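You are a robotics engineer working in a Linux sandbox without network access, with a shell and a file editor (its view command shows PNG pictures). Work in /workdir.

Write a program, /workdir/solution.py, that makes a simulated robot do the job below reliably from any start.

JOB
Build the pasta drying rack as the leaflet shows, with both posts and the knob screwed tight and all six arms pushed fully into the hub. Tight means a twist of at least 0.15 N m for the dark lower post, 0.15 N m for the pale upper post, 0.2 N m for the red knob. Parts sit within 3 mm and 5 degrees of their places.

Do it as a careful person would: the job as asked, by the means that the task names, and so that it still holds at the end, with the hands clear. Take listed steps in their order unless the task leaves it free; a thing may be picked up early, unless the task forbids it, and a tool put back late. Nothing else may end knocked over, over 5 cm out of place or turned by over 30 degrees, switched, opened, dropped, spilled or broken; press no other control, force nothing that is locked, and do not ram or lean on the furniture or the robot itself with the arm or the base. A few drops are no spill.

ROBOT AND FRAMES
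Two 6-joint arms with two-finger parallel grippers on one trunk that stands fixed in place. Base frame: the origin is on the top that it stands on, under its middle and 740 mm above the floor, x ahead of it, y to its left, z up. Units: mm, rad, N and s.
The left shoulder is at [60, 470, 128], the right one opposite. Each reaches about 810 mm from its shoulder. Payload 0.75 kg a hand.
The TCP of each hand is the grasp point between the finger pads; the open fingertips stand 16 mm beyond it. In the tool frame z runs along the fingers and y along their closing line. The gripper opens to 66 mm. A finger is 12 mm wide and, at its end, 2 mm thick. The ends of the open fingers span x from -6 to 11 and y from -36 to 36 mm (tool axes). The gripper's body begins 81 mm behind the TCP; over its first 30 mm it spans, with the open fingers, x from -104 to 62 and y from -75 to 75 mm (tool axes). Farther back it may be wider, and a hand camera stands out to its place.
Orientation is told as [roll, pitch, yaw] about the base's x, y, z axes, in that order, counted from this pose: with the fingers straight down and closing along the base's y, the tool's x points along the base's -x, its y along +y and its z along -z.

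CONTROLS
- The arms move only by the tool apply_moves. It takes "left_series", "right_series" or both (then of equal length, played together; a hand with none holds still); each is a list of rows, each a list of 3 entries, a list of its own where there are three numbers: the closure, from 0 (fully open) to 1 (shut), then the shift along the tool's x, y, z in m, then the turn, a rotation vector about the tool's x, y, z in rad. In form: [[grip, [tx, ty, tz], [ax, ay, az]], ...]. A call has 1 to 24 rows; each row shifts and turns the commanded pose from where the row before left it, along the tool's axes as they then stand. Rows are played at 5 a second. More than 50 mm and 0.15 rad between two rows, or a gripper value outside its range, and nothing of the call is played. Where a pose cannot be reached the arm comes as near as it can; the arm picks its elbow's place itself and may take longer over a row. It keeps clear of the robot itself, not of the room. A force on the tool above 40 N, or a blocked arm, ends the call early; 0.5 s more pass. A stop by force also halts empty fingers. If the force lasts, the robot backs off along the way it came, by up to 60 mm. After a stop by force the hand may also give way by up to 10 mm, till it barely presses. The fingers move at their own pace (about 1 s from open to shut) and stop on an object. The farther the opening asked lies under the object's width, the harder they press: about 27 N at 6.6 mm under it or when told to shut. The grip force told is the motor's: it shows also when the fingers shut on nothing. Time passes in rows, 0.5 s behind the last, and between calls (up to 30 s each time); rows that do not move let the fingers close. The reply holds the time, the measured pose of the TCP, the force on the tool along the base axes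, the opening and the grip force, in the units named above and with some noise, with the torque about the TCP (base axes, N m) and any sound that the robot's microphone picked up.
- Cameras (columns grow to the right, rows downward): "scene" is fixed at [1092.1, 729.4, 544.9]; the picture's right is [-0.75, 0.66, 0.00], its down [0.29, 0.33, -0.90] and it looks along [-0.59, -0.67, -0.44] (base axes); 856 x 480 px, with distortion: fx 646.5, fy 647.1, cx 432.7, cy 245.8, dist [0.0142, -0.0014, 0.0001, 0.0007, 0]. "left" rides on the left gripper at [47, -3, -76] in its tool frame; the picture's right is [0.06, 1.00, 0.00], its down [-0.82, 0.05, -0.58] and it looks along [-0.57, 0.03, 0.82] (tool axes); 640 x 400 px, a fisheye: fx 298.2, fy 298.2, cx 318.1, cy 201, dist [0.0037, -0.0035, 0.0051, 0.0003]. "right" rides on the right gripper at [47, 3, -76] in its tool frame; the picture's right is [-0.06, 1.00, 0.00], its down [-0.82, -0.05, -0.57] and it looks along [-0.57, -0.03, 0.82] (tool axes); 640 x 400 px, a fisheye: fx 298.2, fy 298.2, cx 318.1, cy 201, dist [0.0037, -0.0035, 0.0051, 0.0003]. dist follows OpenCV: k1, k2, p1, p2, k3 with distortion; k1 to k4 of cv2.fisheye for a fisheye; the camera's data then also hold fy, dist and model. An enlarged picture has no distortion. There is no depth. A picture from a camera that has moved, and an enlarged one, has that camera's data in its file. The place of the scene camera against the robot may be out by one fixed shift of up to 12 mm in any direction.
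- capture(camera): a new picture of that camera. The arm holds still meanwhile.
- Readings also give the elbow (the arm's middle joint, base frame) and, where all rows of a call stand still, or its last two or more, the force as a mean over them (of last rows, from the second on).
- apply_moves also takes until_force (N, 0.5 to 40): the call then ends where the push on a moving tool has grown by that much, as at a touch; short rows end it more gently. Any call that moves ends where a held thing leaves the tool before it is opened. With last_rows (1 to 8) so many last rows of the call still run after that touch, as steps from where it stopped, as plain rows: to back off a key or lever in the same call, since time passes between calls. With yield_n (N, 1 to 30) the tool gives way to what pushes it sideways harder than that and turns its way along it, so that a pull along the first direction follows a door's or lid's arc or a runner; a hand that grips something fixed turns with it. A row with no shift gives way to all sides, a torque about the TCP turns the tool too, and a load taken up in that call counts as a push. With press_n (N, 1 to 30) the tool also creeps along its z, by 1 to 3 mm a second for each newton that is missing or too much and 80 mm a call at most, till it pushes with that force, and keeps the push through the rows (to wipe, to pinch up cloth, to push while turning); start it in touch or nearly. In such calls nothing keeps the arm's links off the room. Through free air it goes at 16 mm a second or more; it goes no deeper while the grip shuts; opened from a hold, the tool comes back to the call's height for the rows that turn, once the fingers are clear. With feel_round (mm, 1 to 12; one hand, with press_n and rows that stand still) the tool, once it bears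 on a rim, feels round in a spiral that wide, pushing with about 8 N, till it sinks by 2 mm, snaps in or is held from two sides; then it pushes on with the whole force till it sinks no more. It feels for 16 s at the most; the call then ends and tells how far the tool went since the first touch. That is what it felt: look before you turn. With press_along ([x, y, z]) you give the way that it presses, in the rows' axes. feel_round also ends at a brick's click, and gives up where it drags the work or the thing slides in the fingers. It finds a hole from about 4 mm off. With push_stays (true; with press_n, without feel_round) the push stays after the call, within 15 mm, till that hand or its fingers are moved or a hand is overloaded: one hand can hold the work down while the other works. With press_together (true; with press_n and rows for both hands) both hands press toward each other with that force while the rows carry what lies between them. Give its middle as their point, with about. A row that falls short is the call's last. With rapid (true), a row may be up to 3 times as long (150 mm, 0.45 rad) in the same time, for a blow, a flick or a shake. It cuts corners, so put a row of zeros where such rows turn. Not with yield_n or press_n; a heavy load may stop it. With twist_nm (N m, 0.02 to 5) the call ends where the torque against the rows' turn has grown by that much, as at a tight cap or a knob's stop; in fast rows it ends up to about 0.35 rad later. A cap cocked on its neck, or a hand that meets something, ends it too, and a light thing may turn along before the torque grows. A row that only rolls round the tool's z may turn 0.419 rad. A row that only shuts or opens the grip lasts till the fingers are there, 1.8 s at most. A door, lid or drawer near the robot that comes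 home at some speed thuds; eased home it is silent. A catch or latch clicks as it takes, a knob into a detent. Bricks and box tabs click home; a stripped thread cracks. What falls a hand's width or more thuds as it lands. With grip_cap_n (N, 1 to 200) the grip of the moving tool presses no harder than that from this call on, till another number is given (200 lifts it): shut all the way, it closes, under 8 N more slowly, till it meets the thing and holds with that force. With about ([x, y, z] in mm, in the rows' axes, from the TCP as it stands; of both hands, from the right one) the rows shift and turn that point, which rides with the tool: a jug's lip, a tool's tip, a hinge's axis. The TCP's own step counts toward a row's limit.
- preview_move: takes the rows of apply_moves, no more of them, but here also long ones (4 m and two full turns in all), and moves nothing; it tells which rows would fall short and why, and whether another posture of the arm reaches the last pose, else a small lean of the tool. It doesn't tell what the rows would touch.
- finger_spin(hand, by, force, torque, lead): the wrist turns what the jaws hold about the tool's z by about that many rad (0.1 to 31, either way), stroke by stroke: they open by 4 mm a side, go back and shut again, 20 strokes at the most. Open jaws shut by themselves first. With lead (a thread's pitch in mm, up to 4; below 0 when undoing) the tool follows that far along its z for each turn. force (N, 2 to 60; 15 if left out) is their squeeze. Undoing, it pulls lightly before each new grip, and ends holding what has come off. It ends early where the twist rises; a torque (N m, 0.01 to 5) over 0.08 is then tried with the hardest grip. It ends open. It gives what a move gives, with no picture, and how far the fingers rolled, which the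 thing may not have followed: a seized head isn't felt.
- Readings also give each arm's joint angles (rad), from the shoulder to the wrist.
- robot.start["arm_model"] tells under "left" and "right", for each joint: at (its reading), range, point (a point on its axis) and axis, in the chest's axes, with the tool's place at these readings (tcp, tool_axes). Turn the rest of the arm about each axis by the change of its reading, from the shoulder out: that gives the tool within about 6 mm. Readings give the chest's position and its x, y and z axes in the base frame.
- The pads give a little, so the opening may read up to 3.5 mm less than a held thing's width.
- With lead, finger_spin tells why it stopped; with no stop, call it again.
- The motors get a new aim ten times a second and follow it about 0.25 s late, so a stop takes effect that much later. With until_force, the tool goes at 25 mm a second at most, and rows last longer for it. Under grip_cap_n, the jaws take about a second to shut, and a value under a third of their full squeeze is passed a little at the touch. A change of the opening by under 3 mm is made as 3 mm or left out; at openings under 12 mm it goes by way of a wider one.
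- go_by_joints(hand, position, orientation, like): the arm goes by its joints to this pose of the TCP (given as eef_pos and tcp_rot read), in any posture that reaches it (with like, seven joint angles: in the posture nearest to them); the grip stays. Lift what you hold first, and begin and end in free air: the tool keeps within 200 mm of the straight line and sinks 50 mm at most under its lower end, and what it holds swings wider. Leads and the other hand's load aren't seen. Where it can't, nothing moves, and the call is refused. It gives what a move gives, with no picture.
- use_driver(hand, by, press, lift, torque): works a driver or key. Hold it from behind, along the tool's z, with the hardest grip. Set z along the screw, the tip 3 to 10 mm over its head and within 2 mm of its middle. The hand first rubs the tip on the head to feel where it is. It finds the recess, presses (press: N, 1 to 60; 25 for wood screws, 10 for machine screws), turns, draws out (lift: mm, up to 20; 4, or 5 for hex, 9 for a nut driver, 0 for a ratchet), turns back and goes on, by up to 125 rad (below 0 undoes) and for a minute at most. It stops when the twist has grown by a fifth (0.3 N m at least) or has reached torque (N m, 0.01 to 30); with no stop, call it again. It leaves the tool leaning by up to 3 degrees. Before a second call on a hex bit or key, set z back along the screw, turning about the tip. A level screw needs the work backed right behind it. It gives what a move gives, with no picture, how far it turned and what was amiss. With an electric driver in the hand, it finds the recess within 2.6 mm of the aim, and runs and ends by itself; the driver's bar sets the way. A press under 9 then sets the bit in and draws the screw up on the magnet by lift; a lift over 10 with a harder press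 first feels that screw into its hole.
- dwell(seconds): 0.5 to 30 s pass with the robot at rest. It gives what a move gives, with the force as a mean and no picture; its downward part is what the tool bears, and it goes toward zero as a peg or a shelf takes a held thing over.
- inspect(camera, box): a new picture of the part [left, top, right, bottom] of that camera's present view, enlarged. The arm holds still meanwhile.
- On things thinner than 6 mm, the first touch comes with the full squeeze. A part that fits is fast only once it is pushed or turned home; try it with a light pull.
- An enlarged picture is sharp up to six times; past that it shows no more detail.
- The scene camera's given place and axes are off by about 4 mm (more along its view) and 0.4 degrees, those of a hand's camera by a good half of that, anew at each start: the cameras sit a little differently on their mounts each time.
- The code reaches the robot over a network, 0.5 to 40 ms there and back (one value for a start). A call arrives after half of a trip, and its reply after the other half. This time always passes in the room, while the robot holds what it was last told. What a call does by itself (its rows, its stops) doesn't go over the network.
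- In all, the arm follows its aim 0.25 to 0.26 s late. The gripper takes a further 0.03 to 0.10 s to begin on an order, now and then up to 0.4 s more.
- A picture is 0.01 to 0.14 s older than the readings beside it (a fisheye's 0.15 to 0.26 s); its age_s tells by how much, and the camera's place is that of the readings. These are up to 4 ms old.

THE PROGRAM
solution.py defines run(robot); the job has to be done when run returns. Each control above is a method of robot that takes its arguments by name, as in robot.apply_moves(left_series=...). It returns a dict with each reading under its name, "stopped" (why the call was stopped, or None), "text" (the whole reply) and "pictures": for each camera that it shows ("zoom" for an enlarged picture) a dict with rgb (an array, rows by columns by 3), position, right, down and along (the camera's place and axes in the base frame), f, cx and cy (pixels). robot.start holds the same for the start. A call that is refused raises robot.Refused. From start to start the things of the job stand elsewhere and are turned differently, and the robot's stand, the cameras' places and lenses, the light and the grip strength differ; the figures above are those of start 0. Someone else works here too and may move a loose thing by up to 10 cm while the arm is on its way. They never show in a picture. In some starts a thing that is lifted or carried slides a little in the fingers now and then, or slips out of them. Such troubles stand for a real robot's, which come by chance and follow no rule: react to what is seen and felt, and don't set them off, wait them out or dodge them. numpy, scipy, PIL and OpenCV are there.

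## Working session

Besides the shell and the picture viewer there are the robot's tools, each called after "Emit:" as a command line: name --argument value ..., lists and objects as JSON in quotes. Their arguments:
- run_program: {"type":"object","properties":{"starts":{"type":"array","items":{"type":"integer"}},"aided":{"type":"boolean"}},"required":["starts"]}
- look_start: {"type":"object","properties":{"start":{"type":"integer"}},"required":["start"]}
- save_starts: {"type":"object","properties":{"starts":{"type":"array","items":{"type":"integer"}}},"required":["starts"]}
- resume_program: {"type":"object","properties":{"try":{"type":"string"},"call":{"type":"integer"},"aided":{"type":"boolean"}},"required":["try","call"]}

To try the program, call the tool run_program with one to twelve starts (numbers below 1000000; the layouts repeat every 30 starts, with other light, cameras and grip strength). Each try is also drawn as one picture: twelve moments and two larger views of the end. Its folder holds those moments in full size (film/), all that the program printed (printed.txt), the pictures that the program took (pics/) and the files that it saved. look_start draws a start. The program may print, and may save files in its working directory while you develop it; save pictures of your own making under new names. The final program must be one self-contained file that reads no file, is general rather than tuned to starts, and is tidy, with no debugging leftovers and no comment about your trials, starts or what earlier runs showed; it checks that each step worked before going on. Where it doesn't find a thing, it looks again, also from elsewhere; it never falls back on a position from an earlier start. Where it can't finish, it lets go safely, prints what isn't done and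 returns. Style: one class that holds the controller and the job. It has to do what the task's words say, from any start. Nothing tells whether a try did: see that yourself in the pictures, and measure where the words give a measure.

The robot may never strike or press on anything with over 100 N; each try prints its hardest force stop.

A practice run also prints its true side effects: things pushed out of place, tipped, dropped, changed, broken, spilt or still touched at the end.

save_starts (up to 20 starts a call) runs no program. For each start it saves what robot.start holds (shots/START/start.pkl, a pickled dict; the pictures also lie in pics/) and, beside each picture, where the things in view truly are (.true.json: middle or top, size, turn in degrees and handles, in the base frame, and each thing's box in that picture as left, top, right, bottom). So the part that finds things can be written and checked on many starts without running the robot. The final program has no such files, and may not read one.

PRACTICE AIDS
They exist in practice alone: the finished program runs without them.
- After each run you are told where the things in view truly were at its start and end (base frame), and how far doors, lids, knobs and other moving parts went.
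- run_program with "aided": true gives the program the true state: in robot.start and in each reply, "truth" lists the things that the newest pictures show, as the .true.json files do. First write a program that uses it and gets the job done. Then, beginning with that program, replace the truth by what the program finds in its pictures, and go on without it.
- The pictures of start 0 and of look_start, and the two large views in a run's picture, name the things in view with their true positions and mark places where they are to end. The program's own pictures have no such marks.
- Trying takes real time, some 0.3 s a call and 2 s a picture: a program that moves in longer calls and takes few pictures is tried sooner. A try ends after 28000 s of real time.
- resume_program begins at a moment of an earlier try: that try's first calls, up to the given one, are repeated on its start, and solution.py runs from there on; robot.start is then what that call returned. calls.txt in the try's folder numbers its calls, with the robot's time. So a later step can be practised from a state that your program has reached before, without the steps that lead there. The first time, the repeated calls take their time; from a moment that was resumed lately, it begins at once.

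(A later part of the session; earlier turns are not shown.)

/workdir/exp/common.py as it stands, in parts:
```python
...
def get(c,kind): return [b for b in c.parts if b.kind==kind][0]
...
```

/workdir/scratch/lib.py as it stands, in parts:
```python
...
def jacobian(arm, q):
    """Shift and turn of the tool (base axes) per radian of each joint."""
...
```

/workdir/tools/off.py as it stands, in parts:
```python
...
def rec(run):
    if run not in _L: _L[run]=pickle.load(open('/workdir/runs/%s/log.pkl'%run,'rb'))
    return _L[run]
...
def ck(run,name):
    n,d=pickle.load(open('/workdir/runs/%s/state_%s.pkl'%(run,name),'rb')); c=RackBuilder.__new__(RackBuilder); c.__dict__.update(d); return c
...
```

```bash
cd /workdir && python3 -c "
import cv2,numpy as np
ims=[cv2.imread('runs/030_start67/look_%04d.jpg'%n) for n in (739,746)]
w=max(i.shape[1] for i in ims)
ims=[np.pad(i,((0,0),(0,w-i.shape[1]),(0,0))) for i in ims]
o=np.vstack(ims); o=cv2.resize(o,None,fx=0.8,fy=0.8,interpolation=cv2.INTER_AREA); print(o.shape); cv2.imwrite('scratch/v.png',o)
"; sed -n '/def back_off/,/def route/p' src/k_robot.py; python3 - <<'E'
exec(open('/workdir/tools/off.py').read())
R=rec('030_start67')
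for d in R[734:747]:
    if 'right_eef_pos' in d: print(d['n'],d['call'],[ (k,len(v)) for k,v in d['kw'].items() if 'series' in k],d['right_eef_pos'],d['right_tcp_rot'],d['right_opening'],d['right_ft_force'])
E
```

```text
(896, 1696, 3)
    def back_off(self, arm, length):
        """Draws the open hand back along its fingers, and toward its shoulder if its reach demands that."""
        inward = unit(arm.shoulder - arm.joints.at[:3, 3]) * [1, 1, 0]
        inward -= arm.joints.at[:3, 1] * (inward @ arm.joints.at[:3, 1])
        tools = np.array([shifted(backed(arm.joints.at, length * share), inward * aside)
                          for share in (1, 0.7, 0.4) for aside in (0, 4, 8, 12)])
        self.slide(arm, tools[np.isfinite(joints_for(arm, tools)[1]).argmax()], 8.0)

    # ------------------------------------------------------------ keeping clear of things

    def clearances(self, arm, postures, opening=None, load=None, without=(), beside=None):
        """For each posture the least room (mm) that the arm and its load, given as (kind, hold), have. The other arm
        counts as it stands, or in all the postures given as beside."""
        clouds, margins = zip(*(arm_points(arm, q, arm.opening if opening is None else opening) for q in postures))
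        points, margin = np.array(clouds), margins[0]
        if load is not None:
            carried = apply(load[1], skin(load[0]))
            points = np.concatenate([points, [apply(true_pose(arm, q), carried) for q in postures]], axis=1)
            margin = np.r_[margin, np.zeros(len(carried))]
        room = points[..., 2].copy()
        for body in self.parts + self.fixtures:
            if body is not arm.load and body not in without:
                near = norm(points - middle(body), axis=-1) < bound(body.kind) + 90
                room[near] = np.minimum(room[near], distance(body, points[near]))
        others, other_margins = zip(*(arm_points(arm.other, q, arm.other.opening if beside is None else 54)
                                      for q in ([arm.other.q] if beside is None else beside)))
        others, other_margin = np.vstack(others), np.concatenate(other_margins)
        for radius in np.unique(other_margin):
            room = np.minimum(room, cKDTree(others[other_margin == radius]).query(points, distance_upper_bound=110)[0] - radius - 3)
        return (room - margin).min(1)

    @staticmethod
    def raised(arm, q, height, inward=0.0):
        """The posture with the tool that much higher, and drawn in as far as the arm's reach demands; or q itself."""
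        _, wrist, tool = skeleton(arm, q)
        for step in np.arange(inward, norm((wrist - arm.shoulder)[:2]) - 150, 15) if height else ():
            higher, spare = inverse(arm, shifted(tool, EZ * height - heading(q[0]) * step))
            if spare > 6:
                higher[3::2] = q[3::2] + wrap(higher[3::2] - q[3::2])
                return np.clip(higher, arm.limits[:, 0] + 0.06, arm.limits[:, 1] - 0.06)
        return q

    def way_out(self, arm, q, opening, load, room):
        """Postures from q straight back along the fingers or up, as far as that leads into freer air."""
        tool, best = true_pose(arm, q), (-np.inf, [q])
        for way in (-tool[:3, 2], unit(EZ - tool[:3, 2]), EZ)[::-1 if load else 1]:
            postures, costs = joints_for(arm, np.array([shifted(tool, way * length) for length in range(12, 121, 12)]))
            postures = [q, *postures[np.isfinite(np.cumsum(costs)) & (np.abs(postures - q).max(1) < 1.0)]]
            gaps = self.clearances(arm, postures, opening, load)
            gaps = np.minimum(gaps, room)[:np.argmin(np.r_[gaps > min(gaps[0], 4) - 1, False])]
            if gaps.max() > best[0]:
                best = (gaps.max(), postures[:gaps.argmax() + 1])
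            if best[0] == room:
                break
        return best[1]

    def route(self, arm, goal, room=16.0):
736 apply_moves [('left_series', 7)] [305.5, -79.6, 232.0] [0.054, -0.304, 0.763] 10.5 [1.2, 2.1, 2.1]
740 apply_moves [('left_series', 1)] [305.5, -79.6, 232.0] [0.054, -0.304, 0.763] 10.5 [1.1, 2.4, 0.8]
741 apply_moves [('right_series', 1)] [305.1, -79.4, 232.1] [0.059, -0.304, 0.761] 33.5 [-1.2, -0.8, -0.9]
742 apply_moves [('left_series', 9)] [305.3, -79.3, 232.4] [0.059, -0.304, 0.761] 33.5 [-1.7, -0.5, -0.9]
743 apply_moves [('right_series', 13)] [297.0, -86.8, 261.5] [0.06, -0.307, 0.766] 33.5 [2.8, 3.0, 0.5]
747 dwell [] [296.3, -87.2, 262.0] [0.056, -0.306, 0.77] 33.5 [-0.8, -5.2, -6.3]
```

View /workdir/scratch/v.png

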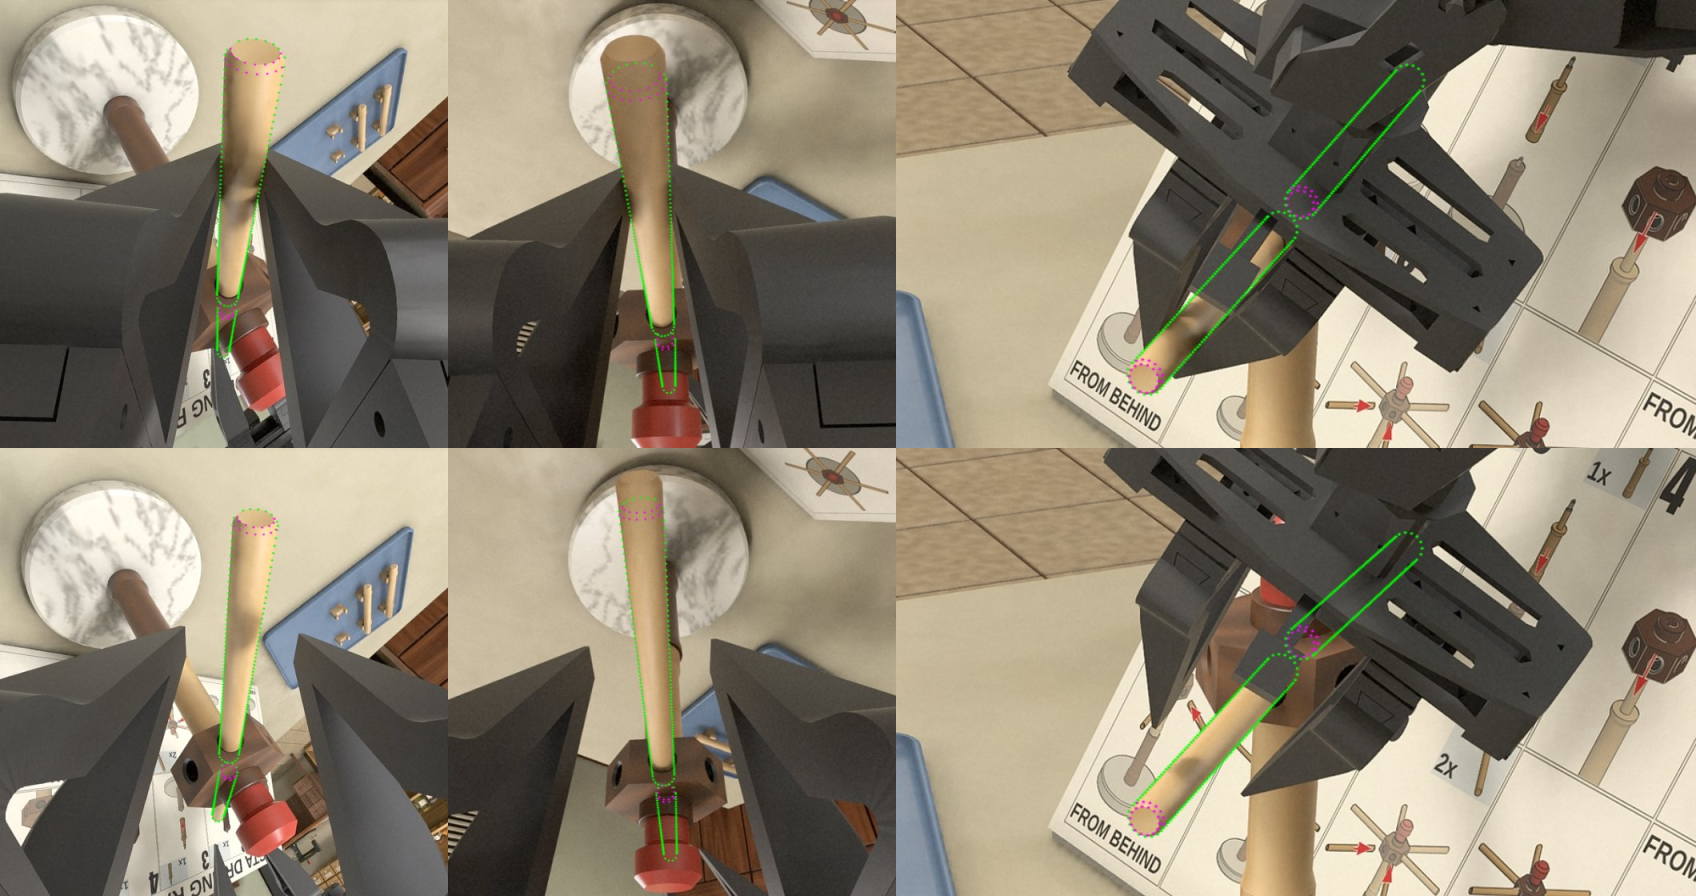

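```bash
cd /workdir && cat > scratch/stiff.py <<'E'
exec(open('/workdir/tools/off.py').read())
import re
for run in ('030_start104','030_start100','030_start66','030_start92','030_start61'):
    R=rec(run); c=ck(run,'knob'); ns=[int(re.match(r'\[(\d+)\]',l).group(1)) for l in open('/workdir/runs/%s/log.txt'%run) if re.match(r'\[\d+\] push ',l)]
    groups=np.split(ns,np.flatnonzero(np.diff(ns)>1)+1)
    for k,arm in enumerate(c.arms):
        X=[];Y=[]
        for g in groups:
            x=[];y=[]
            for n in g:
                d=R[n-1]
                if d.get('stopped') or 'left_eef_pos' not in d: continue
                q=d['q'][k]; J=jacobian(arm,q); w=-np.r_[d[arm.name+'_ft_force'],np.array(d[arm.name+'_torque'])*1000]
                x.append(d['aim'][k]-q); y.append(w@J/1000)
            if len(x)>3: X+=list(x-np.mean(x,0)); Y+=list(y-np.mean(y,0))
        X=np.array(X);Y=np.array(Y); K=(X*Y).sum(0)/(X*X).sum(0)
        print(run,arm.name,'K',K.round(0),'res',(Y-X*K).std(0).round(2),'sd tau',Y.std(0).round(2))
E
python3 scratch/stiff.py
```

```text
030_start104 left K [150. -36. 348.  71. 159.   4.] res [0.36 0.81 1.62 0.17 1.01 0.04] sd tau [1.35 0.82 2.31 0.64 1.51 0.04]
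030_start104 right K [ 155. -149.  418.   73.  112.    2.] res [0.57 0.97 1.56 0.29 1.07 0.04] sd tau [2.58 1.02 1.95 1.04 1.13 0.04]
030_start100 left K [159.  34. 287.  77. 131.   2.] res [0.37 0.64 1.05 0.21 0.84 0.04] sd tau [1.34 0.64 1.78 0.71 1.14 0.04]
030_start100 right K [156.  84. 131.  71. 138.  -1.] res [0.48 0.89 1.65 0.2  0.82 0.04] sd tau [2.39 0.9  1.69 0.97 0.93 0.04]
030_start66 left K [152.  86. 303.  72. 132.   1.] res [0.34 0.61 0.89 0.15 0.63 0.04] sd tau [1.58 0.65 1.45 0.68 1.06 0.04]
030_start66 right K [152. -87. 335.  82. 319.   1.] res [0.38 0.81 1.63 0.25 0.96 0.05] sd tau [2.16 0.86 2.21 0.96 1.29 0.05]
030_start92 left K [166. 116. 275.  64. 216.   2.] res [0.39 0.45 0.92 0.19 0.5  0.04] sd tau [1.47 0.54 1.53 0.69 1.03 0.04]
030_start92 right K [ 145. -217.  407.   81.  314.    7.] res [0.45 0.93 1.75 0.3  0.98 0.05] sd tau [2.34 0.99 2.26 0.95 1.28 0.05]
030_start61 left K [159. -76. 378.  78. 193.   5.] res [0.45 0.68 0.95 0.23 0.87 0.03] sd tau [1.33 0.71 1.94 0.58 1.13 0.03]
030_start61 right K [157. -53. 218.  78. 186.   4.] res [0.41 0.6  1.27 0.21 0.73 0.04] sd tau [2.33 0.61 1.49 1.   0.84 0.04]
```

```bash
cd /workdir; ls runs | sed 's/_start.*//' | sort | uniq -c | tail -12; grep -l resumed exp/*.py | tail -3; for r in runs/02[2-7]*; do echo $r $(grep -h "real" $r/log.txt | tail -1); done | head -30
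```

```text
      1 019
      1 020
      1 021
      1 022
      1 023
     10 024
      8 025
     12 026
     12 027
     12 028
     12 029
     12 030
exp/e18.py
exp/e19.py
exp/e9.py
runs/022_start0 [536] real 540.35
runs/023_start0 [629] real 846.64
runs/024_start1 [120] real 323.34
runs/024_start12 [339] real 1096.02
runs/024_start13 [105] real 299.71
runs/024_start15 [193] real 619.79
runs/024_start18 [103] real 342.50
runs/024_start2 [1261] real 3984.55
runs/024_start4 [236] real 808.13
runs/024_start5 [606] real 1998.60
runs/024_start6 [214] real 634.12
runs/024_start7 [115] real 358.61
runs/025_start1 [634] real 1959.50
runs/025_start12 [558] real 1945.82
runs/025_start13 [644] real 2155.76
runs/025_start15 [772] real 2526.95
runs/025_start18 [494] real 1771.62
runs/025_start4 [658] real 2265.15
runs/025_start6 [558] real 2021.70
runs/025_start7 [691] real 2354.66
runs/026_start0 [1037] real 3137.43
runs/026_start10 [538] real 1667.34
runs/026_start11 [1118] real 3220.39
runs/026_start14 [872] real 2815.02
runs/026_start16 [1153] real 3410.77
runs/026_start17 [837] real 2585.77
runs/026_start19 [733] real 1839.73
runs/026_start2 [777] real 2596.01
runs/026_start3 [644] real 1591.62
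runs/026_start5 [953] real 2878.92
```

```bash
cd /workdir && sed -n '1,400p' runs/030_start95/log.txt | grep -nE "PAIR|straighten|let go|pushed|left in|STOP|TROUBLE|drag|foot|DONE" | grep -v look | cut -c1-220 | head -40; grep -nE "PAIR|straighten|let go|pushed|left in|STOP|TROUBLE" runs/030_start95/log.txt | awk -F'[][]' '$2>=640' | cut -c1-200; sed -n '/def place_foot/,/def look_at_rack/p' src/p_rack.py
```

```text
17:[50]   STOP stopped in row 9 (right hand): the held thing left the tool; the commanded pose is now the measured one
22:[69]   STOP stopped in row 12 (right hand): the held thing left the tool; the commanded pose is now the measured one
114:[264] DONE dark 0.87 [([398.0, 53.0, 81.0], 109.0, 0, [24.0, 137.0])] None
200:[438] DONE pale 0.79 [([374.0, 16.0, 193.0], -19.0, 0, [124.0, 261.0])] None
226:[486] DONE hub 0.93 [([374.0, 16.0, 232.0], -141.0, 0, [214.0, 250.0])] None
316:[639] DONE knob 1.54 [([364.0, -15.0, 267.0], -106.0, 0, [250.0, 283.0])] None
320:[642] PAIR 5 112.12 yaws [42.0, -23.0, -67.0, 172.0, -106.0] rel [-65.0, -44.0, -121.0, 82.0] knob-pale -39.00
375:[736] left in hub [360.6 -11.6 214.5] yaw 111.9 depth [6.  6.5] off80 [-0.4 -0.5] [1.6 0.3] |F| [7, 8]
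388:[759]   STOP stopped in row 5 (left hand): the force on the tool passed its limit at 40 N (the readings are from after the stop); the commanded pose is now the measured one
392:[766] pushed hub [361.  -11.7 214.4] yaw 112.0 depth [18.3 18.5] off80 [-1.4  2.3] [ 0.3 -2. ] |F| [4, 8]
397:[767] TROUBLE straighten the left hand does not get to a wooden arm Traceback (most recent call last):
400:  File "solution.py", line 2510, in straighten
320:[642] PAIR 5 112.12 yaws [42.0, -23.0, -67.0, 172.0, -106.0] rel [-65.0, -44.0, -121.0, 82.0] knob-pale -39.00
375:[736] left in hub [360.6 -11.6 214.5] yaw 111.9 depth [6.  6.5] off80 [-0.4 -0.5] [1.6 0.3] |F| [7, 8]
388:[759]   STOP stopped in row 5 (left hand): the force on the tool passed its limit at 40 N (the readings are from after the stop); the commanded pose is now the measured one
392:[766] pushed hub [361.  -11.7 214.4] yaw 112.0 depth [18.3 18.5] off80 [-1.4  2.3] [ 0.3 -2. ] |F| [4, 8]
397:[767] TROUBLE straighten the left hand does not get to a wooden arm Traceback (most recent call last):
415:[772] TROUBLE straighten the left hand does not get to a wooden arm Traceback (most recent call last):
433:[775] TROUBLE straighten the left hand does not get to a wooden arm 
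434:[775] TROUBLE add_pair the left hand does not get to a wooden arm Traceback (most recent call last):
493:[844] left in hub [360.8 -11.9 214.6] yaw 111.9 depth [18.5 18.5] off80 [ 0.2 -0.9] [0.6 2.3] |F| [8, 4]
500:[862]   STOP stopped in row 3 (left hand): the force on the tool passed its limit at 40 N (the readings are from after the stop); the commanded pose is now the measured one
504:[869] pushed hub [360.3 -12.1 214.5] yaw 112.2 depth [18.5 18.5] off80 [-1.3  0.5] [ 1.6 -0.6] |F| [5, 6]
509:[870] TROUBLE straighten the left hand does not get to a wooden arm Traceback (most recent call last):
527:[875] TROUBLE straighten the left hand does not get to a wooden arm Traceback (most recent call last):
545:[878] TROUBLE straighten the left hand does not get to a wooden arm 
546:[878] TROUBLE add_pair the left hand does not get to a wooden arm Traceback (most recent call last):
    def place_foot(self):
        """Draws the foot by its stud to where both hands can work on the rack."""
        for _ in range(20):
            self.locate(self.foot)
            choices = [(gain, site) for gain, site in self.best_sites() if gain > 1.5]
            plans = (self.plan_drag(site) for _, site in choices[:8] + choices[8::6])
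            plan = next((plan for plan in plans if plan is not None), None)
            if plan is None:
                return
            self.drag(*plan)

    def plan_drag(self, site):
        """A grasp of the foot's stud that takes it to a site, if it can by the push of one pad rather than by friction."""
        way = site - self.foot.at[:3, 3]
        options = [(arm, tool, cost - 6 * (unit(way) @ (self.foot.at @ tool)[:3, 1]) ** 2)
                   for arm in self.arms for tool, _, cost in grasps(self.foot)]
        totals = [cost + joints_for(arm, np.array([backed(self.foot.at @ tool, 45)] + [
            shifted(self.foot.at @ tool, way * s) for s in np.linspace(0, 1, 6)]))[1].max() for arm, tool, cost in options]
        for i in np.argsort(totals)[:min(40, np.isfinite(totals).sum())]:
            arm, tool = options[i][0], self.foot.at @ options[i][1]
            ends = [backed(end, length) for end in (tool, shifted(tool, way)) for length in (0, 20, 45)]
            path = [shifted(tool, way * s) for s in np.linspace(0, 1, 8)]
            if (self.clearances(arm, joints_for(arm, np.array(ends[:3]))[0], 30).min() > 1.0
                    and self.clearances(arm, joints_for(arm, np.array(path + ends[3:]))[0], 30, without=self.rack).min() > 3):
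                return Record(arm=arm, pose=options[i][1], width=8, opening=30), site
        return None

    def drag(self, grasp, site):
        arm, foot = grasp.arm, self.foot
        if self.grip(foot, grasp):
            start, way = arm.joints.at, site - foot.at[:3, 3]
            self.lower(arm, shifted(start, way), 8.0, 3)
            self.relax(arm)
            moved = (arm.joints.at - start)[:3, 3] * [1, 1, 0]
            self.set_fingers(arm, grasp.opening)
            reset(foot.links[0], shifted(foot.at, moved))
            blur(foot.links[0], (6, 6, 0.5), (0.15, 0.15, 0))
            self.place_parts()
            self.back_off(arm, 40)
            self.sees(foot, [self.near_view(arm, foot), self.far_view(foot)])
        self.park(arm)

    # ------------------------------------------------------------ stacking and screwing

    def look_at_rack(self, arm, body):
```

View /workdir/runs/030_start95/film.png

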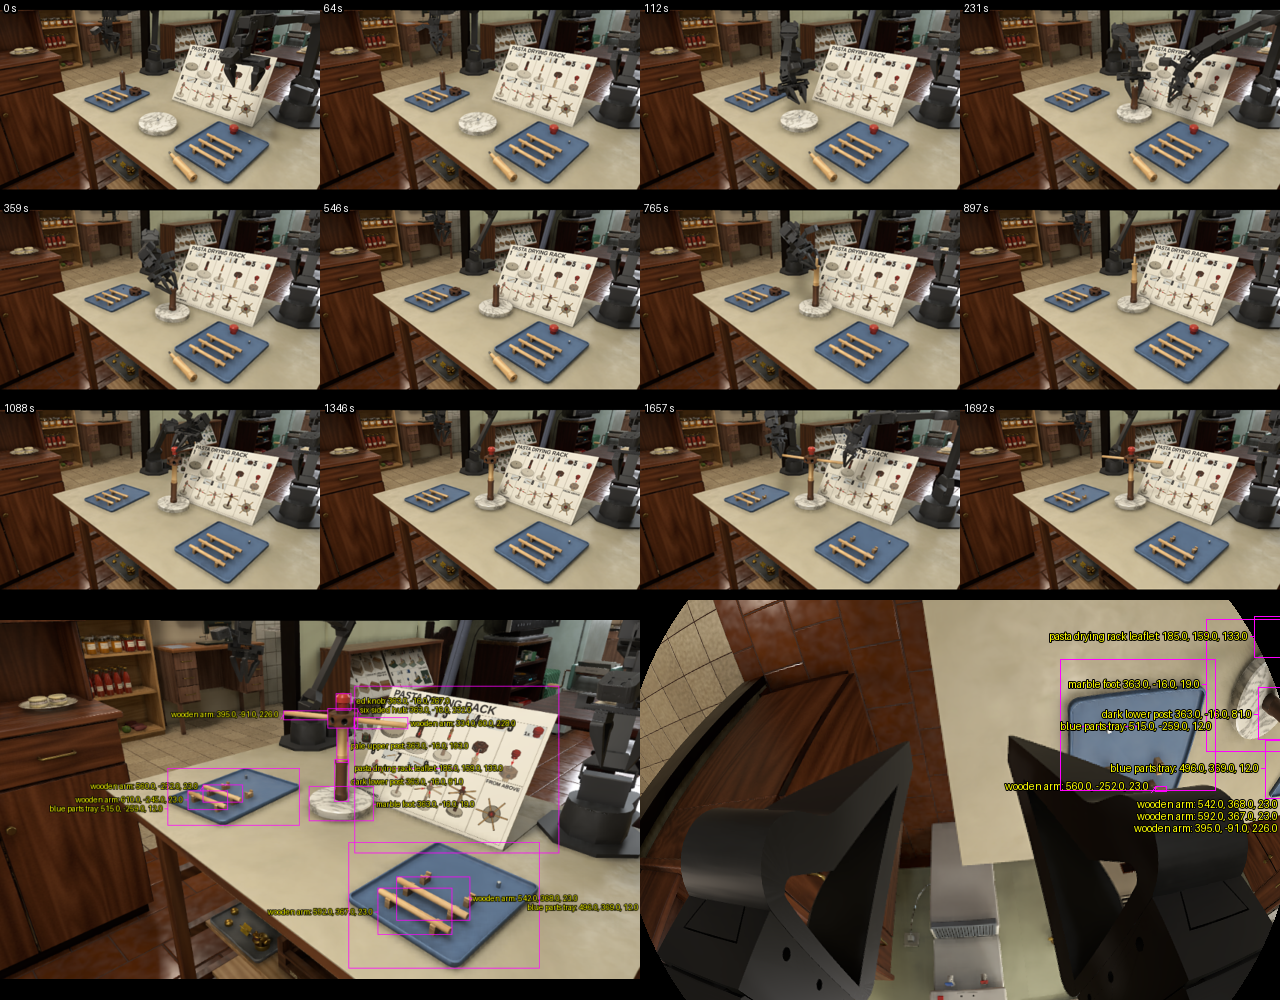

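```bash
cd /workdir && sed -n '1,320p' runs/030_start95/log.txt | grep -v "  look" | cut -c1-200 | head -120; sed -n '/def look_at_rack/,$p' src/p_rack.py
```

```text
[0] start 10
[50]   STOP stopped in row 9 (right hand): the held thing left the tool; the commanded pose is now the measured one
[69]   STOP stopped in row 12 (right hand): the held thing left the tool; the commanded pose is now the measured one
[103] grasp dark ('right', np.float64(1.5), np.int64(29), np.float64(53.0), 35, array([37.41, -0.  , 49.15]), array([-0.57, -0.  , -0.82]))
[119] witness 1 [-115.24  203.65  134.62]
[131] hover [-0.28  0.16 40.01] [ 0.26 -0.15]
[135] down [ 0.11  0.02 30.59] [-0.31 -0.35] [1.3 0.8 0.3]
[140] sits True 5.66 [-0.12  0.06] [-0.11  0.09]
[143] stroke right 14 48.00
[147] held False [-0.2 -0.6 -1.8] [282.07 526.27 251.95]
[151]   end [-0.34 -0.17 -1.89] T [ 0.34 -0.05  0.2 ] F [ -6.2 -17.4   0.2] 28.00
[154] gap 0.34 5.16 [433.24  82.34  -0.58] [-0.14 -0.07] [-0.11  0.04]
[158]   end [ 3.26 -3.98 -0.8 ] T [-0.22 -0.11  0.  ] F [ -1.8 -12.5  -0.2] 29.00
[161] gap 0.34 5.14 [435.5   78.07  -0.61] [-0.13  0.  ] [-0.1   0.14]
[163]   end [-0.55 -0.05 -2.9 ] T [ 0.19 -0.25  0.24] F [ -8.4 -23.5  -3. ] 29.00
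[166] gap 0.34 4.81 [435.56  77.57  -0.64] [-0.14  0.05] [-0.09  0.14]
[168]   end [ 0.9  -0.32 -2.82] T [-0.3   0.22 -0.26] F [ 8.2 20.7  6.7] 29.00
[171] gap 0.34 4.49 [435.94  76.36  -0.66] [-0.14  0.07] [-0.05  0.07]
[174]   end [-1.97  0.52 -0.79] T [ 0.13 -0.03  0.09] F [ -5.1 -10.8   0.3] 30.20
[177] gap 0.34 4.14 [434.69  76.32  -0.67] [-0.16  0.1 ] [-0.06  0.05]
[181]   end [ 0.36 -0.45 -0.7 ] T [ 0.06 -0.18  0.04] F [ -5.6 -14.6  -0.2] 29.80
[184] gap 0.34 3.71 [435.22  75.31  -0.68] [-0.2   0.07] [-0.07  0.01]
[186]   end [-2.84  2.32 -0.11] T [ 0.39 -0.19  0.26] F [ -5.6 -10.7   0. ] 30.20
[189] gap 0.34 3.47 [434.02  76.94  -0.69] [-0.18  0.12] [-0.05  0.02]
[193]   end [-1.59  0.75  1.29] T [-0.1   0.27 -0.26] F [ 4.5 17.1  6.5] 30.20
[196] gap 0.34 3.22 [432.4   76.69  -0.69] [-0.18  0.16] [-0.07  0.08]
[199]   end [ 1.41 -1.12 -1.65] T [ 0.21 -0.24  0.24] F [ -9.7 -25.3  -2.3] 29.50
[202] gap 0.34 2.79 [432.92  74.9   -0.71] [-0.18  0.16] [-0.04  0.07]
[204]   end [-2.44  0.67 -3.1 ] T [ 0.3  -0.22  0.26] F [-10.9 -24.   -2.1] 28.80
[207] gap 0.34 2.49 [430.32  74.79  -0.72] [-0.18  0.16] [-0.07  0.05]
[212]   end [-3.23  0.42  1.69] T [ 0.28 -0.22  0.24] F [-11.6 -24.9  -1.2] 30.20
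[215] gap 0.34 2.08 [427.31  74.36  -0.73] [-0.21  0.13] [-0.11  0.05]
[218]   end [ 1.57 -3.02 -1.38] T [ 0.36 -0.2   0.16] F [ -8.7 -24.8  -3.9] 29.50
[221] gap 0.34 1.75 [428.88  70.98  -0.72] [-0.19  0.09] [-0.09  0.03]
[224]   end [ 0.26 -0.05 -3.26] T [0.09 0.16 0.1 ] F [-1.3 -7.  -0.2] 29.00
[227] gap 0.34 1.54 [429.11  70.31  -0.74] [-0.18  0.12] [-0.08  0.05]
[229]   end [-2.34  0.98  0.07] T [ 0.31 -0.18  0.17] F [ -8.8 -18.2   0.4] 30.20
[232] gap 0.34 1.14 [428.    70.61  -0.76] [-0.19  0.11] [-0.09  0.05]
[238]   end [-2.93 -0.6   0.27] T [ 0.21 -0.14  0.3 ] F [ -6.1 -18.7  -1.5] 30.20
[241] gap 0.31 0.82 [424.74  69.71  -0.76] [-0.19  0.06] [-0.1   0.06]
[246]   end [-1.69  0.51 -0.62] T [-0.17  0.1  -0.05] F [0.9 8.1 2.6] 27.20
[249] gap 0.31 0.84 [412.98  66.72  -0.77] [-0.22  0.03] [-0.11  0.04]
[252]   end [-0.96 -1.91 -2.88] T [0.06 0.   0.28] F [ -5.6 -14.   -0.5] 26.80
[255] gap 0.31 0.60 [401.84  61.83  -0.82] [-0.29 -0.06] [-0.2  -0.05]
[258]   end [ 3.03 -3.04 -0.26] T [-0.03  0.02  0.23] F [-2.4 -9.8  0.6] 26.80
[261] gap 0.31 0.87 [392.9   55.54  -0.8 ] [-0.24 -0.1 ] [-0.17  0.02]
[261] twist dark 
[264] CHECKPOINT dark 264
[264] DONE dark 0.87 [([398.0, 53.0, 81.0], 109.0, 0, [24.0, 137.0])] None
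[269] grasp pale ('left', np.float64(5.2), np.int64(24), np.float64(36.0), 75, array([-39.5 ,  -0.  ,  22.39]), array([-0.22, -0.38, -0.9 ]))
[288] witness 1 [  61.95 -193.83   76.34]
[300] hover [ -0.37  -0.27 141.25] [0.37 0.18]
[304] down [  0.46   0.03 135.38] [ 0.35 -0.01] [ 3.  -2.   1.8]
[321] hover [  0.15   0.17 141.35] [0.11 0.14]
[325] down [ -0.3   -0.04 130.3 ] [0.15 0.05] [0.2 1.9 2.4]
[330] sits True 5.44 [-0.21 -0.01] [-0.12  0.02]
[333] stroke right 16 48.00
[337] held False [ 1.5  0.9 -0.6] [280.13 525.73 252.23]
[342]   end [0.68 0.04 0.25] T [-0.25  0.19 -0.15] F [ 6.3 17.1  9.3] 27.50
[345] gap 0.39 4.92 [392.57  55.09  -1.09] [-0.2  -0.02] [-0.14  0.11]
[347]   end [-0.76  0.68 -2.66] T [-0.22  0.24 -0.19] F [ 6.2 16.6  8.4] 27.00
[350] gap 0.39 4.23 [391.92  54.53  -1.12] [-0.2  -0.02] [-0.09  0.13]
[351]   end [0.65 0.95 2.86] T [ 0.1  -0.21  0.15] F [ -2.6 -10.1  -0.7] 27.50
[354] gap 0.39 3.93 [392.16  54.36  -1.12] [-0.2  -0.01] [-0.13  0.16]
[357]   end [ 0.28  0.57 -1.85] T [ 0.14 -0.29  0.24] F [ -7.5 -23.6  -4.9] 26.80
[360] gap 0.39 3.65 [392.38  54.39  -1.12] [-0.19 -0.01] [-0.07  0.21]
[361]   end [-1.17  0.45  1.48] T [ 0.34 -0.08  0.25] F [ -8.  -23.2  -2.9] 28.20
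[364] gap 0.39 3.18 [391.9   54.02  -1.12] [-0.19 -0.01] [-0.02  0.26]
[367]   end [ 0.23  0.45 -2.8 ] T [-0.05  0.22 -0.21] F [ 4.3 15.8  8.1] 27.20
[370] gap 0.39 2.84 [392.15  52.84  -1.11] [-0.19 -0.02] [0.01 0.3 ]
[375]   end [ 0.31  0.63 -2.58] T [-0.08  0.25 -0.2 ] F [ 6.9 20.   8.7] 27.50
[378] gap 0.39 2.23 [392.09  52.69  -1.13] [-0.19 -0.02] [0.02 0.3 ]
[383]   end [ 0.12  0.59 -1.71] T [-0.06  0.21 -0.18] F [ 4.7 16.2  9.2] 27.50
[386] gap 0.39 1.80 [392.48  52.39  -1.13] [-0.19 -0.02] [-0.01  0.25]
[388]   end [ 0.97 -0.3  -1.14] T [-0.05  0.24 -0.19] F [2.8 7.3 5.1] 27.50
[391] gap 0.39 1.43 [393.32  51.5   -1.14] [-0.19 -0.02] [0.04 0.3 ]
[392]   end [ 3.4  -1.55 -0.35] T [ 0.45 -0.25  0.23] F [ -6.7 -25.1  -4.1] 27.20
[395] gap 0.39 0.94 [395.16  49.34  -1.14] [-0.18 -0.03] [0.09 0.32]
[398]   end [-1.65 -2.83  2.18] T [0.11 0.   0.02] F [-0.1 -3.   0.2] 28.00
[401] gap 0.31 0.60 [396.24  48.16  -1.14] [-0.17 -0.03] [0.09 0.29]
[404]   end [ 0.1  -0.62 -0.73] T [0.62 0.02 0.23] F [ 0.3 -4.6 -0.3] 27.20
[407] gap 0.31 0.28 [397.12  47.33  -1.15] [-0.17 -0.04] [0.1  0.27]
[409]   end [-1.46 -1.92 -0.06] T [ 0.54 -0.08  0.27] F [ -2.9 -10.1  -0.7] 27.50
[412] gap 0.31 -0.07 [398.14  46.01  -1.15] [-0.17 -0.04] [0.11 0.27]
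[414]   end [ 4.69 -6.83 -1.84] T [-0.29  0.08 -0.01] F [ 1.1 -4.9  1.3] 25.50
[417] gap 0.31 -0.09 [397.5   36.57  -1.14] [-0.17 -0.09] [0.13 0.31]
[421]   end [-4.27 -1.11  0.48] T [-0.12 -0.05  0.04] F [-3.3 -4.3  1.1] 25.20
[426] gap 0.31 -0.18 [381.64  29.25  -1.15] [-0.17 -0.09] [0.12 0.35]
[430]   end [ 0.2  -3.23  1.23] T [ 0.18 -0.23  0.3 ] F [ -2.6 -10.8  -0.1] 24.50
[435] gap 0.31 -0.07 [368.01  17.95  -1.15] [-0.17 -0.09] [0.21 0.29]
[435] twist pale 
[438] CHECKPOINT pale 438
[438] DONE pale 0.79 [([374.0, 16.0, 193.0], -19.0, 0, [124.0, 261.0])] None
[443] grasp hub ('right', np.float64(1.3), np.int64(30), np.float64(54.0), 45, array([-20.69,  -0.  ,  34.69]), array([ 0.71,  0.  , -0.71]))
[458] witness 1 [-138.76  151.95   69.57]
[473] hover [  0.45  -0.26 265.23] [-0.01  0.15]
[478] down [ -0.15   0.15 215.46] [-0.12 -0.13] [6.7 6.7 5.5]
[483] sits True 0.13 [-0.03  0.04] [-0.07  0.06]
[486] CHECKPOINT hub 486
[486] DONE hub 0.93 [([374.0, 16.0, 232.0], -141.0, 0, [214.0, 250.0])] None
[491] grasp knob ('left', np.float64(1.4), np.int64(34), np.float64(46.0), 45, array([19.26, -0.  , 16.26]), array([-0.71, -0.  , -0.71]))
[505] witness 1 [  75.59 -241.54   95.97]
[519] hover [  0.23   0.09 265.52] [-0.14 -0.03]
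[523] down [ -0.24   0.37 258.73] [ 0.05 -0.15] [ 0.9 -1.9  1.1]
[528] sits True 7.78 [-0.15  0.25] [-0.12  0.18]
[531] stroke right 18 56.00
[535] held False [1.5 0.2 0. ] [280.63 526.3  253.55]
[540]   end [-2.71  0.97 -0.49] T [ 0.32 -0.29  0.2 ] F [ -4.8 -24.7  -9.7] 32.20
[543] gap 0.44 7.35 [370.26  19.35  -0.88] [-0.17  0.27] [-0.03  0.15]
[546]   end [-1.97  1.52  3.08] T [ 0.15 -0.1  -0.01] F [-0.2 -2.9 -0.2] 32.20
[549] gap 0.44 6.88 [370.52  19.66  -0.9 ] [-0.16  0.29] [-0.02  0.19]
[552]   end [-1.82  1.18  1.29] T [-0.16  0.3  -0.26] F [ 3.9 17.8 11.9] 32.00
[555] gap 0.44 6.44 [370.5   19.6   -0.91] [-0.18  0.28] [-0.02  0.16]
[556]   end [-1.33  1.17 -0.34] T [-0.02  0.08 -0.19] F [-0.8  2.5  1.5] 32.20
[559] gap 0.44 6.02 [370.77  19.69  -0.89] [-0.22  0.29] [0.   0.17]
[560]   end [ 0.63 -0.71  1.55] T [ 0.11  0.25 -0.19] F [2.9 7.2 6.4] 32.50
[563] gap 0.44 5.57 [372.29  15.95  -0.89] [-0.24  0.27] [0.06 0.14]
[566]   end [-2.3   1.08  0.3 ] T [ 0.32 -0.12  0.3 ] F [-1.5 -9.5 -0.7] 32.20
[569] gap 0.44 5.15 [372.12  15.82  -0.89] [-0.17  0.32] [0.1  0.13]
[572]   end [-1.57  0.69 -0.91] T [ 0.18 -0.12  0.04] F [-2.1 -9.1  0.1] 32.20
    def look_at_rack(self, arm, body):
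        """Measures the rack's upper end anew, with the part that is on top. The rack may have slid and turned."""
        stack, state = self.rack[-3:], self.belief_now()
        for doubt, share in ((1.5, 0.5), (11.0, 0.5), (5.0, 0.0)):
            blur(self.foot.links[0], (doubt, doubt, 0.05), (0.03, 0.03, 0))
            if self.hub in stack:
                blur(self.hub.links[-1], 0.02, (0, 0, 2 * doubt))
            top = apply(body.at, [0, 0, SPAN[body.kind][1]])
            window = top + np.array([[x, y, z] for x in (-22, 22) for y in (-22, 22) for z in (-60, 35)])
            if (body in self.look(stack, [self.picture(arm.camera, window), self.picture(self.scene, window)])
                    and borne_out(body, share) and self.height_over_seat(body) > -1.0):
                return
            self.go_back_to(state)
        raise RuntimeError(f"the {NAMES[body.kind]} is not seen on the rack")

    def height_over_seat(self, body):
        return (inv(self.foot.at) @ body.at)[2, 3] - SEATS[body.kind][0] - self.rise

    def sits_on_stud(self, body, hands=(), axes=np.eye(3)):
        """Looks whether a part that is out of the hand rests on the rack's stud, and if so counts it to the rack."""
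        height = self.height_over_seat(body) if body in self.rack else THREADS[body.kind]
        self.rack = [b for b in self.rack if b is not body]
        self.forget(body)
        own = body.links[-1]
        reset(own, pose(EZ * (SEATS[body.kind][0] + self.rise + height), axes))
        blur(own, (0.3, 0.3, 1.5), (0.5, 0.5, (8 if hands else 20) * (body is self.hub)))
        blur(self.foot.links[0], (1.0, 1.0, 0.05), (0.03, 0.03, 0))
        body.links = [*self.foot.links, own]
        self.remember(body)
        seen = self.sees(body, [self.near_view(arm, body) for arm in hands] + [self.far_view(body)], self.rack[-2:])
        say('sits', seen, self.height_over_seat(body), own.at[:2, 3], np.degrees(own.at[:2, 2]))
        if seen and self.height_over_seat(body) < THREADS[body.kind] + 3:
            self.rack.append(body)
        else:
            self.forget(body)
        return body in self.rack

    def set_on_stud(self, arm):
        """Lowers the load onto the rack's stud and lets go of it there."""
        body, name = arm.load, NAMES[arm.load.kind]
        seat, tip = np.array(SEATS[body.kind]) + self.rise
        rest, hold = seat + THREADS[body.kind], body.links[-1]
        for goals in seat_poses(body.kind):
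            tools = self.foot.at @ goals @ inv(hold.at)
            costs = np.maximum(joints_for(arm, tools)[1], joints_for(arm, lifted(tools, tip + 16 - rest))[1])
            best = self.free_goal(arm, tools, costs, arm.opening + 14, [body])
            if best is not None:
                break
        else:
            self.lay_aside(arm)
            raise RuntimeError(f"the {name} cannot be brought to its place as it is held")
        axes = goals[best, :3, :3]

        def tool_at(height):
            return self.foot.at @ pose(EZ * height, axes) @ inv(hold.at)

        def look():
            if not self.look_at_load(arm, self.rack, helpers):
                raise RuntimeError(f"the {name} is not seen over its stud")

        self.travel(arm, self.solved(arm, tool_at(tip + 16)))
        helpers = [arm.other] if self.look_on(arm.other, apply(self.foot.at, EZ * tip)) else []
        say('witness', len(helpers), chained(arm.other.camera.links)[:3, 3] - apply(self.foot.at, EZ * tip))
        for _ in range(5):
            for height in (tip + 5, tip + 3):
                look()
                self.slide(arm, tool_at(height), 5.0, 0.7, hold.at[:3, 3])
            say('hover', (inv(self.foot.at) @ body.at)[:3, 3], np.degrees(body.at[:2, 2]))
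            self.lower(arm, tool_at(rest - 3))
            look()
            say('down', (inv(self.foot.at) @ body.at)[:3, 3], np.degrees(body.at[:2, 2]), arm.force)
            if self.height_over_seat(body) < rest - seat + min(2.5, (tip - rest) / 2):
                break
            self.slide(arm, lifted(arm.joints.at, tip + 8 - seat - self.height_over_seat(body)), 4.0)
        else:
            raise RuntimeError(f"the {name} does not go onto its stud")
        self.release(arm, arm.opening + 20)
        self.back_off(arm, 25)
        if not self.sits_on_stud(body, [arm, *helpers], axes):
            raise RuntimeError(f"the {name} did not stay on its stud")
        self.park_both()

    def mount(self, body):
        """Gets a part onto the rack from wherever it is."""
        self.locate(self.foot)
        if self.knows(body) and body not in self.rack or not self.sits_on_stud(body):
            holder = next((arm for arm in self.arms if arm.load is body), None)
            if holder:
                self.look_at_load(holder)
            self.set_on_stud(holder or self.fetch(body, [self.foot.at @ goals for goals in seat_poses(body.kind)]))

    def plan_stroke(self, body):
        """The arm and the tool poses, from the part's collar, of the best clockwise stroke."""
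        height, width = COLLARS[body.kind]
        collar, options = pose(apply(body.at, EZ * height)), []
        for arm in self.arms:
            q, costs = joints_for(arm, collar @ CONES)
            costs = np.maximum(costs, joints_for(arm, backed(collar @ CONES, 8))[1])
            for t, up in np.ndindex(costs.shape[:2]):
                usable = costs[t, up] < 5.5
                if usable.sum() > 5:
                    usable[usable] = self.clearances(arm, q[t, up, usable], width + 24, without=[body]) > 5
                joined = usable & np.roll(usable, 1) & (np.abs(q[t, up] - np.roll(q[t, up], 1, 0)).max(1) < 0.5)
                for first in np.flatnonzero(usable & ~joined):
                    steps = (first + np.arange(STEPS)) % STEPS
                    steps = steps[:1 + np.argmin(np.r_[joined[steps[1:]], False])]
                    options.append(((len(steps) - 1) / (1 + TILTS[t] / 40), arm, CONES[t, up, steps]))
        worth, arm, tools = max(options, key=lambda option: option[0], default=(0, None, None))
        if worth < 2.5:
            raise RuntimeError(f"no hand can turn the {NAMES[body.kind]}")
        return arm, tools

    def hold_foot(self, arm, beside):
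        """Presses a fingertip on the foot, clear of the other arm's postures; tells whether a way was found."""
        places = [pose(self.foot.at[:3, 3] + heading(rad(a) * arm.side) * 52 + EZ * 25) for a in range(40, 181, 20)]
        tools = (np.array(places)[:, None] @ backed(CONES[2:].reshape(-1, 4, 4), 13)).reshape(-1, 4, 4)
        tilts = np.arccos(-tools[:, 2, 2])
        apart = norm((backed(tools, 110) - self.foot.at)[:, :2, 3], axis=1)
        costs = np.maximum(joints_for(arm, lifted(tools, -15))[1], joints_for(arm, lifted(tools, 25))[1])
        costs += tilts ** 2 + 8 * np.exp(-apart / 50)
        order = np.argsort(costs)[:np.isfinite(costs).sum()]
        for some in (order[first:first + 20] for first in range(0, len(order), 20)):
            room = np.min([self.clearances(arm, joints_for(arm, lifted(tools[some], z))[0], 0, None, [self.foot], beside)
                           for z in (0, 25)], axis=0)
            if room.max() > 11:
                tool = tools[some[np.argmax(room > 11)]]
                self.set_fingers(arm, 0.0)
                self.travel(arm, self.solved(arm, lifted(tool, 22)))
                self.slide(arm, lifted(tool, 6), 8.0, 3.0)
                self.lower(arm, lifted(tool, -16), 5.0)
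                return True
        return False

    def turn_once(self, arm, tools, width, press):
        """Grips at the first of the tool poses, goes through the others pressing down, lets go and returns."""
        if norm((arm.joints.at - tools[0])[:3, 3]) > 2.2:
            self.slide(arm, tools[0], 6.0, 2.2)
        arm.asked = 0.0
        self.glide([(arm, list(self.solved(arm, tools[1:])))], 15.0, False, press)
        say('  end', arm.joints.at[:3, 3] - tools[-1][:3, 3], 'T', arm.torque, 'F', arm.force, arm.opening)
        if arm.opening < width / 2:
            raise RuntimeError("the fingers have lost the part that they were turning")
        arm.asked = width + 24
        self.glide([(arm, list(self.solved(arm, tools[::-1])))], 20.0)

    def screw_tight(self, body):
        """Turns a part, stroke by stroke, till it goes down no more and the fingers have slipped on it. Near the seat
        the strokes are short, as slipping fingers walk off the part."""
        height, width = COLLARS[body.kind]
        arm, stroke = self.plan_stroke(body)
        say('stroke', arm.name, len(stroke), np.degrees(np.arccos(-stroke[0][2, 2])))

        def tools():
            poses = pose(apply(body.at, EZ * height)) @ stroke
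            poses = poses[np.isfinite(joints_for(arm, poses)[1])]
            if len(poses) < max(3, len(stroke) / 2):
                raise RuntimeError(f"the {NAMES[body.kind]} has got out of reach")
            return poses

        arm.asked = width + 24
        self.travel(arm, self.solved(arm, backed(tools()[0], 8)))
        self.look_at_rack(arm, body)
        held = self.hold_foot(arm.other, self.solved(arm, tools())[::2])
        say('held', held, arm.other.force, arm.other.joints.at[:3, 3])
        if held:
            self.look_at_rack(arm, body)
        gap, driven, earlier = self.height_over_seat(body), 0.0, []
        while gap > 1.5 or not any(driven - then > 0.9 and before - gap < 0.45 for then, before in earlier):
            if driven > THREADS[body.kind] + 5:
                raise RuntimeError(f"the {NAMES[body.kind]} does not go down its thread")
            earlier.append((driven, gap))
            steps = max(int((gap - 0.9) / PITCH * STEPS), STEPS // 4)
            for _ in range(np.clip(steps // (len(stroke) - 1), 1, 3 if held else 1)):
                poses = tools()[:steps + 1]
                self.turn_once(arm, poses, width, 4.5 * (gap - driven + earlier[-1][0] > THREADS[body.kind] - 1.8))
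                driven += PITCH * (len(poses) - 1) / STEPS
            blur(body.links[-1], (0.1, 0.1, 2.0), (0.1, 0.1, 0))
            self.look_at_rack(arm, body)
            gap = max(self.height_over_seat(body), gap - driven + earlier[-1][0] - 0.4)
            say('gap %.2f' % (driven - earlier[-1][0]), gap, self.foot.at[:3, 3], body.links[-1].at[:2, 3], np.degrees(body.links[-1].at[:2, 2]))
        say('twist', body.kind, measure(self, arm, tools()[:11], width, body))
        if held:
            self.slide(arm.other, lifted(arm.other.joints.at, 25), 6.0)
        self.park(arm.other)
        self.park(arm)

    def add_to_rack(self, body):
        self.mount(body)
        if body is not self.hub:
            self.screw_tight(body)
```

```bash
cd /workdir && for f in runs/030_* runs/029_*; do echo $(basename $f) $(grep -E "\] (stroke|held)" $f/log.txt | awk '{ if ($2=="stroke") printf "%s%s/%d ",substr($3,1,1),$4,$5; else printf "%s | ",$3}') $(grep -E "DONE (dark|knob)" $f/log.txt | sed -E 's/.*\(\[([0-9.-]+), ([0-9.-]+),.*/(\1,\2)/' | tr '\n' ' '); done; grep -n "def best_sites" -A32 src/p_rack.py; grep -nE "CONES|TILTS|STEPS" src/f_grasps.py
```

```text
030_start100 l20/16 False | l19/32 True | l18/48 True | (395.0,17.0) (395.0,18.0)
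030_start101 r17/24 False | r19/40 True | (400.0,-3.0)
030_start104 r17/24 False | r18/40 True | r17/48 True | (429.0,-20.0) (428.0,-30.0)
030_start106 l19/16 False | l19/40 True | l17/48 True | (432.0,23.0) (434.0,24.0)
030_start107 l18/32 False | l19/48 True | l16/48 True | (422.0,12.0) (433.0,20.0)
030_start109 r19/16 False | r19/40 True | r17/48 True | (425.0,-24.0) (426.0,-36.0)
030_start38 r20/16 False | r17/24 True | r46/0 True | r18/16 True | (395.0,-15.0) (347.0,-53.0)
030_start61 r19/24 False | r19/32 True | r17/40 True | (403.0,-22.0) (402.0,-33.0)
030_start66 l17/24 False | l18/40 True | l17/48 True | (407.0,-4.0) (402.0,0.0)
030_start67 l18/32 False | l17/24 True | l18/48 True | (380.0,11.0) (380.0,12.0)
030_start92 r18/32 True | l18/40 True | l16/40 True | (404.0,34.0) (406.0,35.0)
030_start95 r14/48 False | r16/48 False | r18/56 False | (398.0,53.0) (364.0,-15.0)
029_start38 r21/16 False | r19/40 True | r19/56 True | (397.0,-1.0) (401.0,-10.0)
029_start60 r17/32 False | r18/32 True | r17/48 True | (451.0,-46.0) (454.0,-52.0)
029_start61 r17/16 False | r18/32 True | r18/48 True | (413.0,-26.0) (414.0,-33.0)
029_start63 r17/16 False | r17/24 True | r18/48 True | (411.0,-28.0) (417.0,-38.0)
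029_start64 l17/24 False | l18/40 True | l16/48 True | (435.0,17.0) (447.0,20.0)
029_start66 r18/24 False | r20/16 True | r17/24 True | (408.0,-75.0) (405.0,-89.0)
029_start67
029_start69 l21/16 False | l20/24 True | l20/48 True | (361.0,13.0) (377.0,19.0)
029_start72 l19/24 False | l19/40 True | l19/56 True | (413.0,18.0) (415.0,20.0)
029_start73 l19/40 True | l20/40 True | l17/40 True | (410.0,59.0) (411.0,59.0)
029_start75 r46/0 False | r46/0 True | r46/0 True | r21/24 True | (387.0,-73.0) (378.0,-75.0)
029_start78 r21/16 False | r19/32 True | r18/48 True | (389.0,-11.0) (390.0,-15.0)
16:    def best_sites(self):
17-        """Sites to which the foot has a free straight way, the best first, with what is gained by going there."""
18-        here = self.foot.at[:3, 3]
19-        room = min(self.foot_room(here) - 1, 10)
20-        sites = [site for site in np.mgrid[350:540:20, -120:121:20, 0:1].reshape(3, -1).T + EZ * here[2]
21-                 if min(self.foot_room(here + (site - here) * s) for s in np.linspace(0.1, 1, 10)) > room]
22-        now = self.site_cost(here)
23-        return sorted(((now - self.site_cost(site), site) for site in sites), key=lambda pair: -pair[0])
24-
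25-    def place_foot(self):
26-        """Draws the foot by its stud to where both hands can work on the rack."""
27-        for _ in range(20):
28-            self.locate(self.foot)
29-            choices = [(gain, site) for gain, site in self.best_sites() if gain > 1.5]
30-            plans = (self.plan_drag(site) for _, site in choices[:8] + choices[8::6])
31-            plan = next((plan for plan in plans if plan is not None), None)
32-            if plan is None:
33-                return
34-            self.drag(*plan)
35-
36-    def plan_drag(self, site):
37-        """A grasp of the foot's stud that takes it to a site, if it can by the push of one pad rather than by friction."""
38-        way = site - self.foot.at[:3, 3]
39-        options = [(arm, tool, cost - 6 * (unit(way) @ (self.foot.at @ tool)[:3, 1]) ** 2)
40-                   for arm in self.arms for tool, _, cost in grasps(self.foot)]
41-        totals = [cost + joints_for(arm, np.array([backed(self.foot.at @ tool, 45)] + [
42-            shifted(self.foot.at @ tool, way * s) for s in np.linspace(0, 1, 6)]))[1].max() for arm, tool, cost in options]
43-        for i in np.argsort(totals)[:min(40, np.isfinite(totals).sum())]:
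44-            arm, tool = options[i][0], self.foot.at @ options[i][1]
45-            ends = [backed(end, length) for end in (tool, shifted(tool, way)) for length in (0, 20, 45)]
46-            path = [shifted(tool, way * s) for s in np.linspace(0, 1, 8)]
47-            if (self.clearances(arm, joints_for(arm, np.array(ends[:3]))[0], 30).min() > 1.0
48-                    and self.clearances(arm, joints_for(arm, np.array(path + ends[3:]))[0], 30, without=self.rack).min() > 3):
15:PAD_X, STEPS = 3.0, 48
64:def cone(tilt, count=STEPS):
71:TILTS = np.array([0, 8, 16, 24, 32, 40, 48, 56])
72:CONES = np.array([cone(tilt) for tilt in TILTS])
93:    tools = np.array([pose(p) for p in points])[:, None, None, None] @ CONES[:, :, ::3]
94:    return (joints_for(arm, tools)[1].min((2, 3)) + (TILTS / 32) ** 2).min(1)
```

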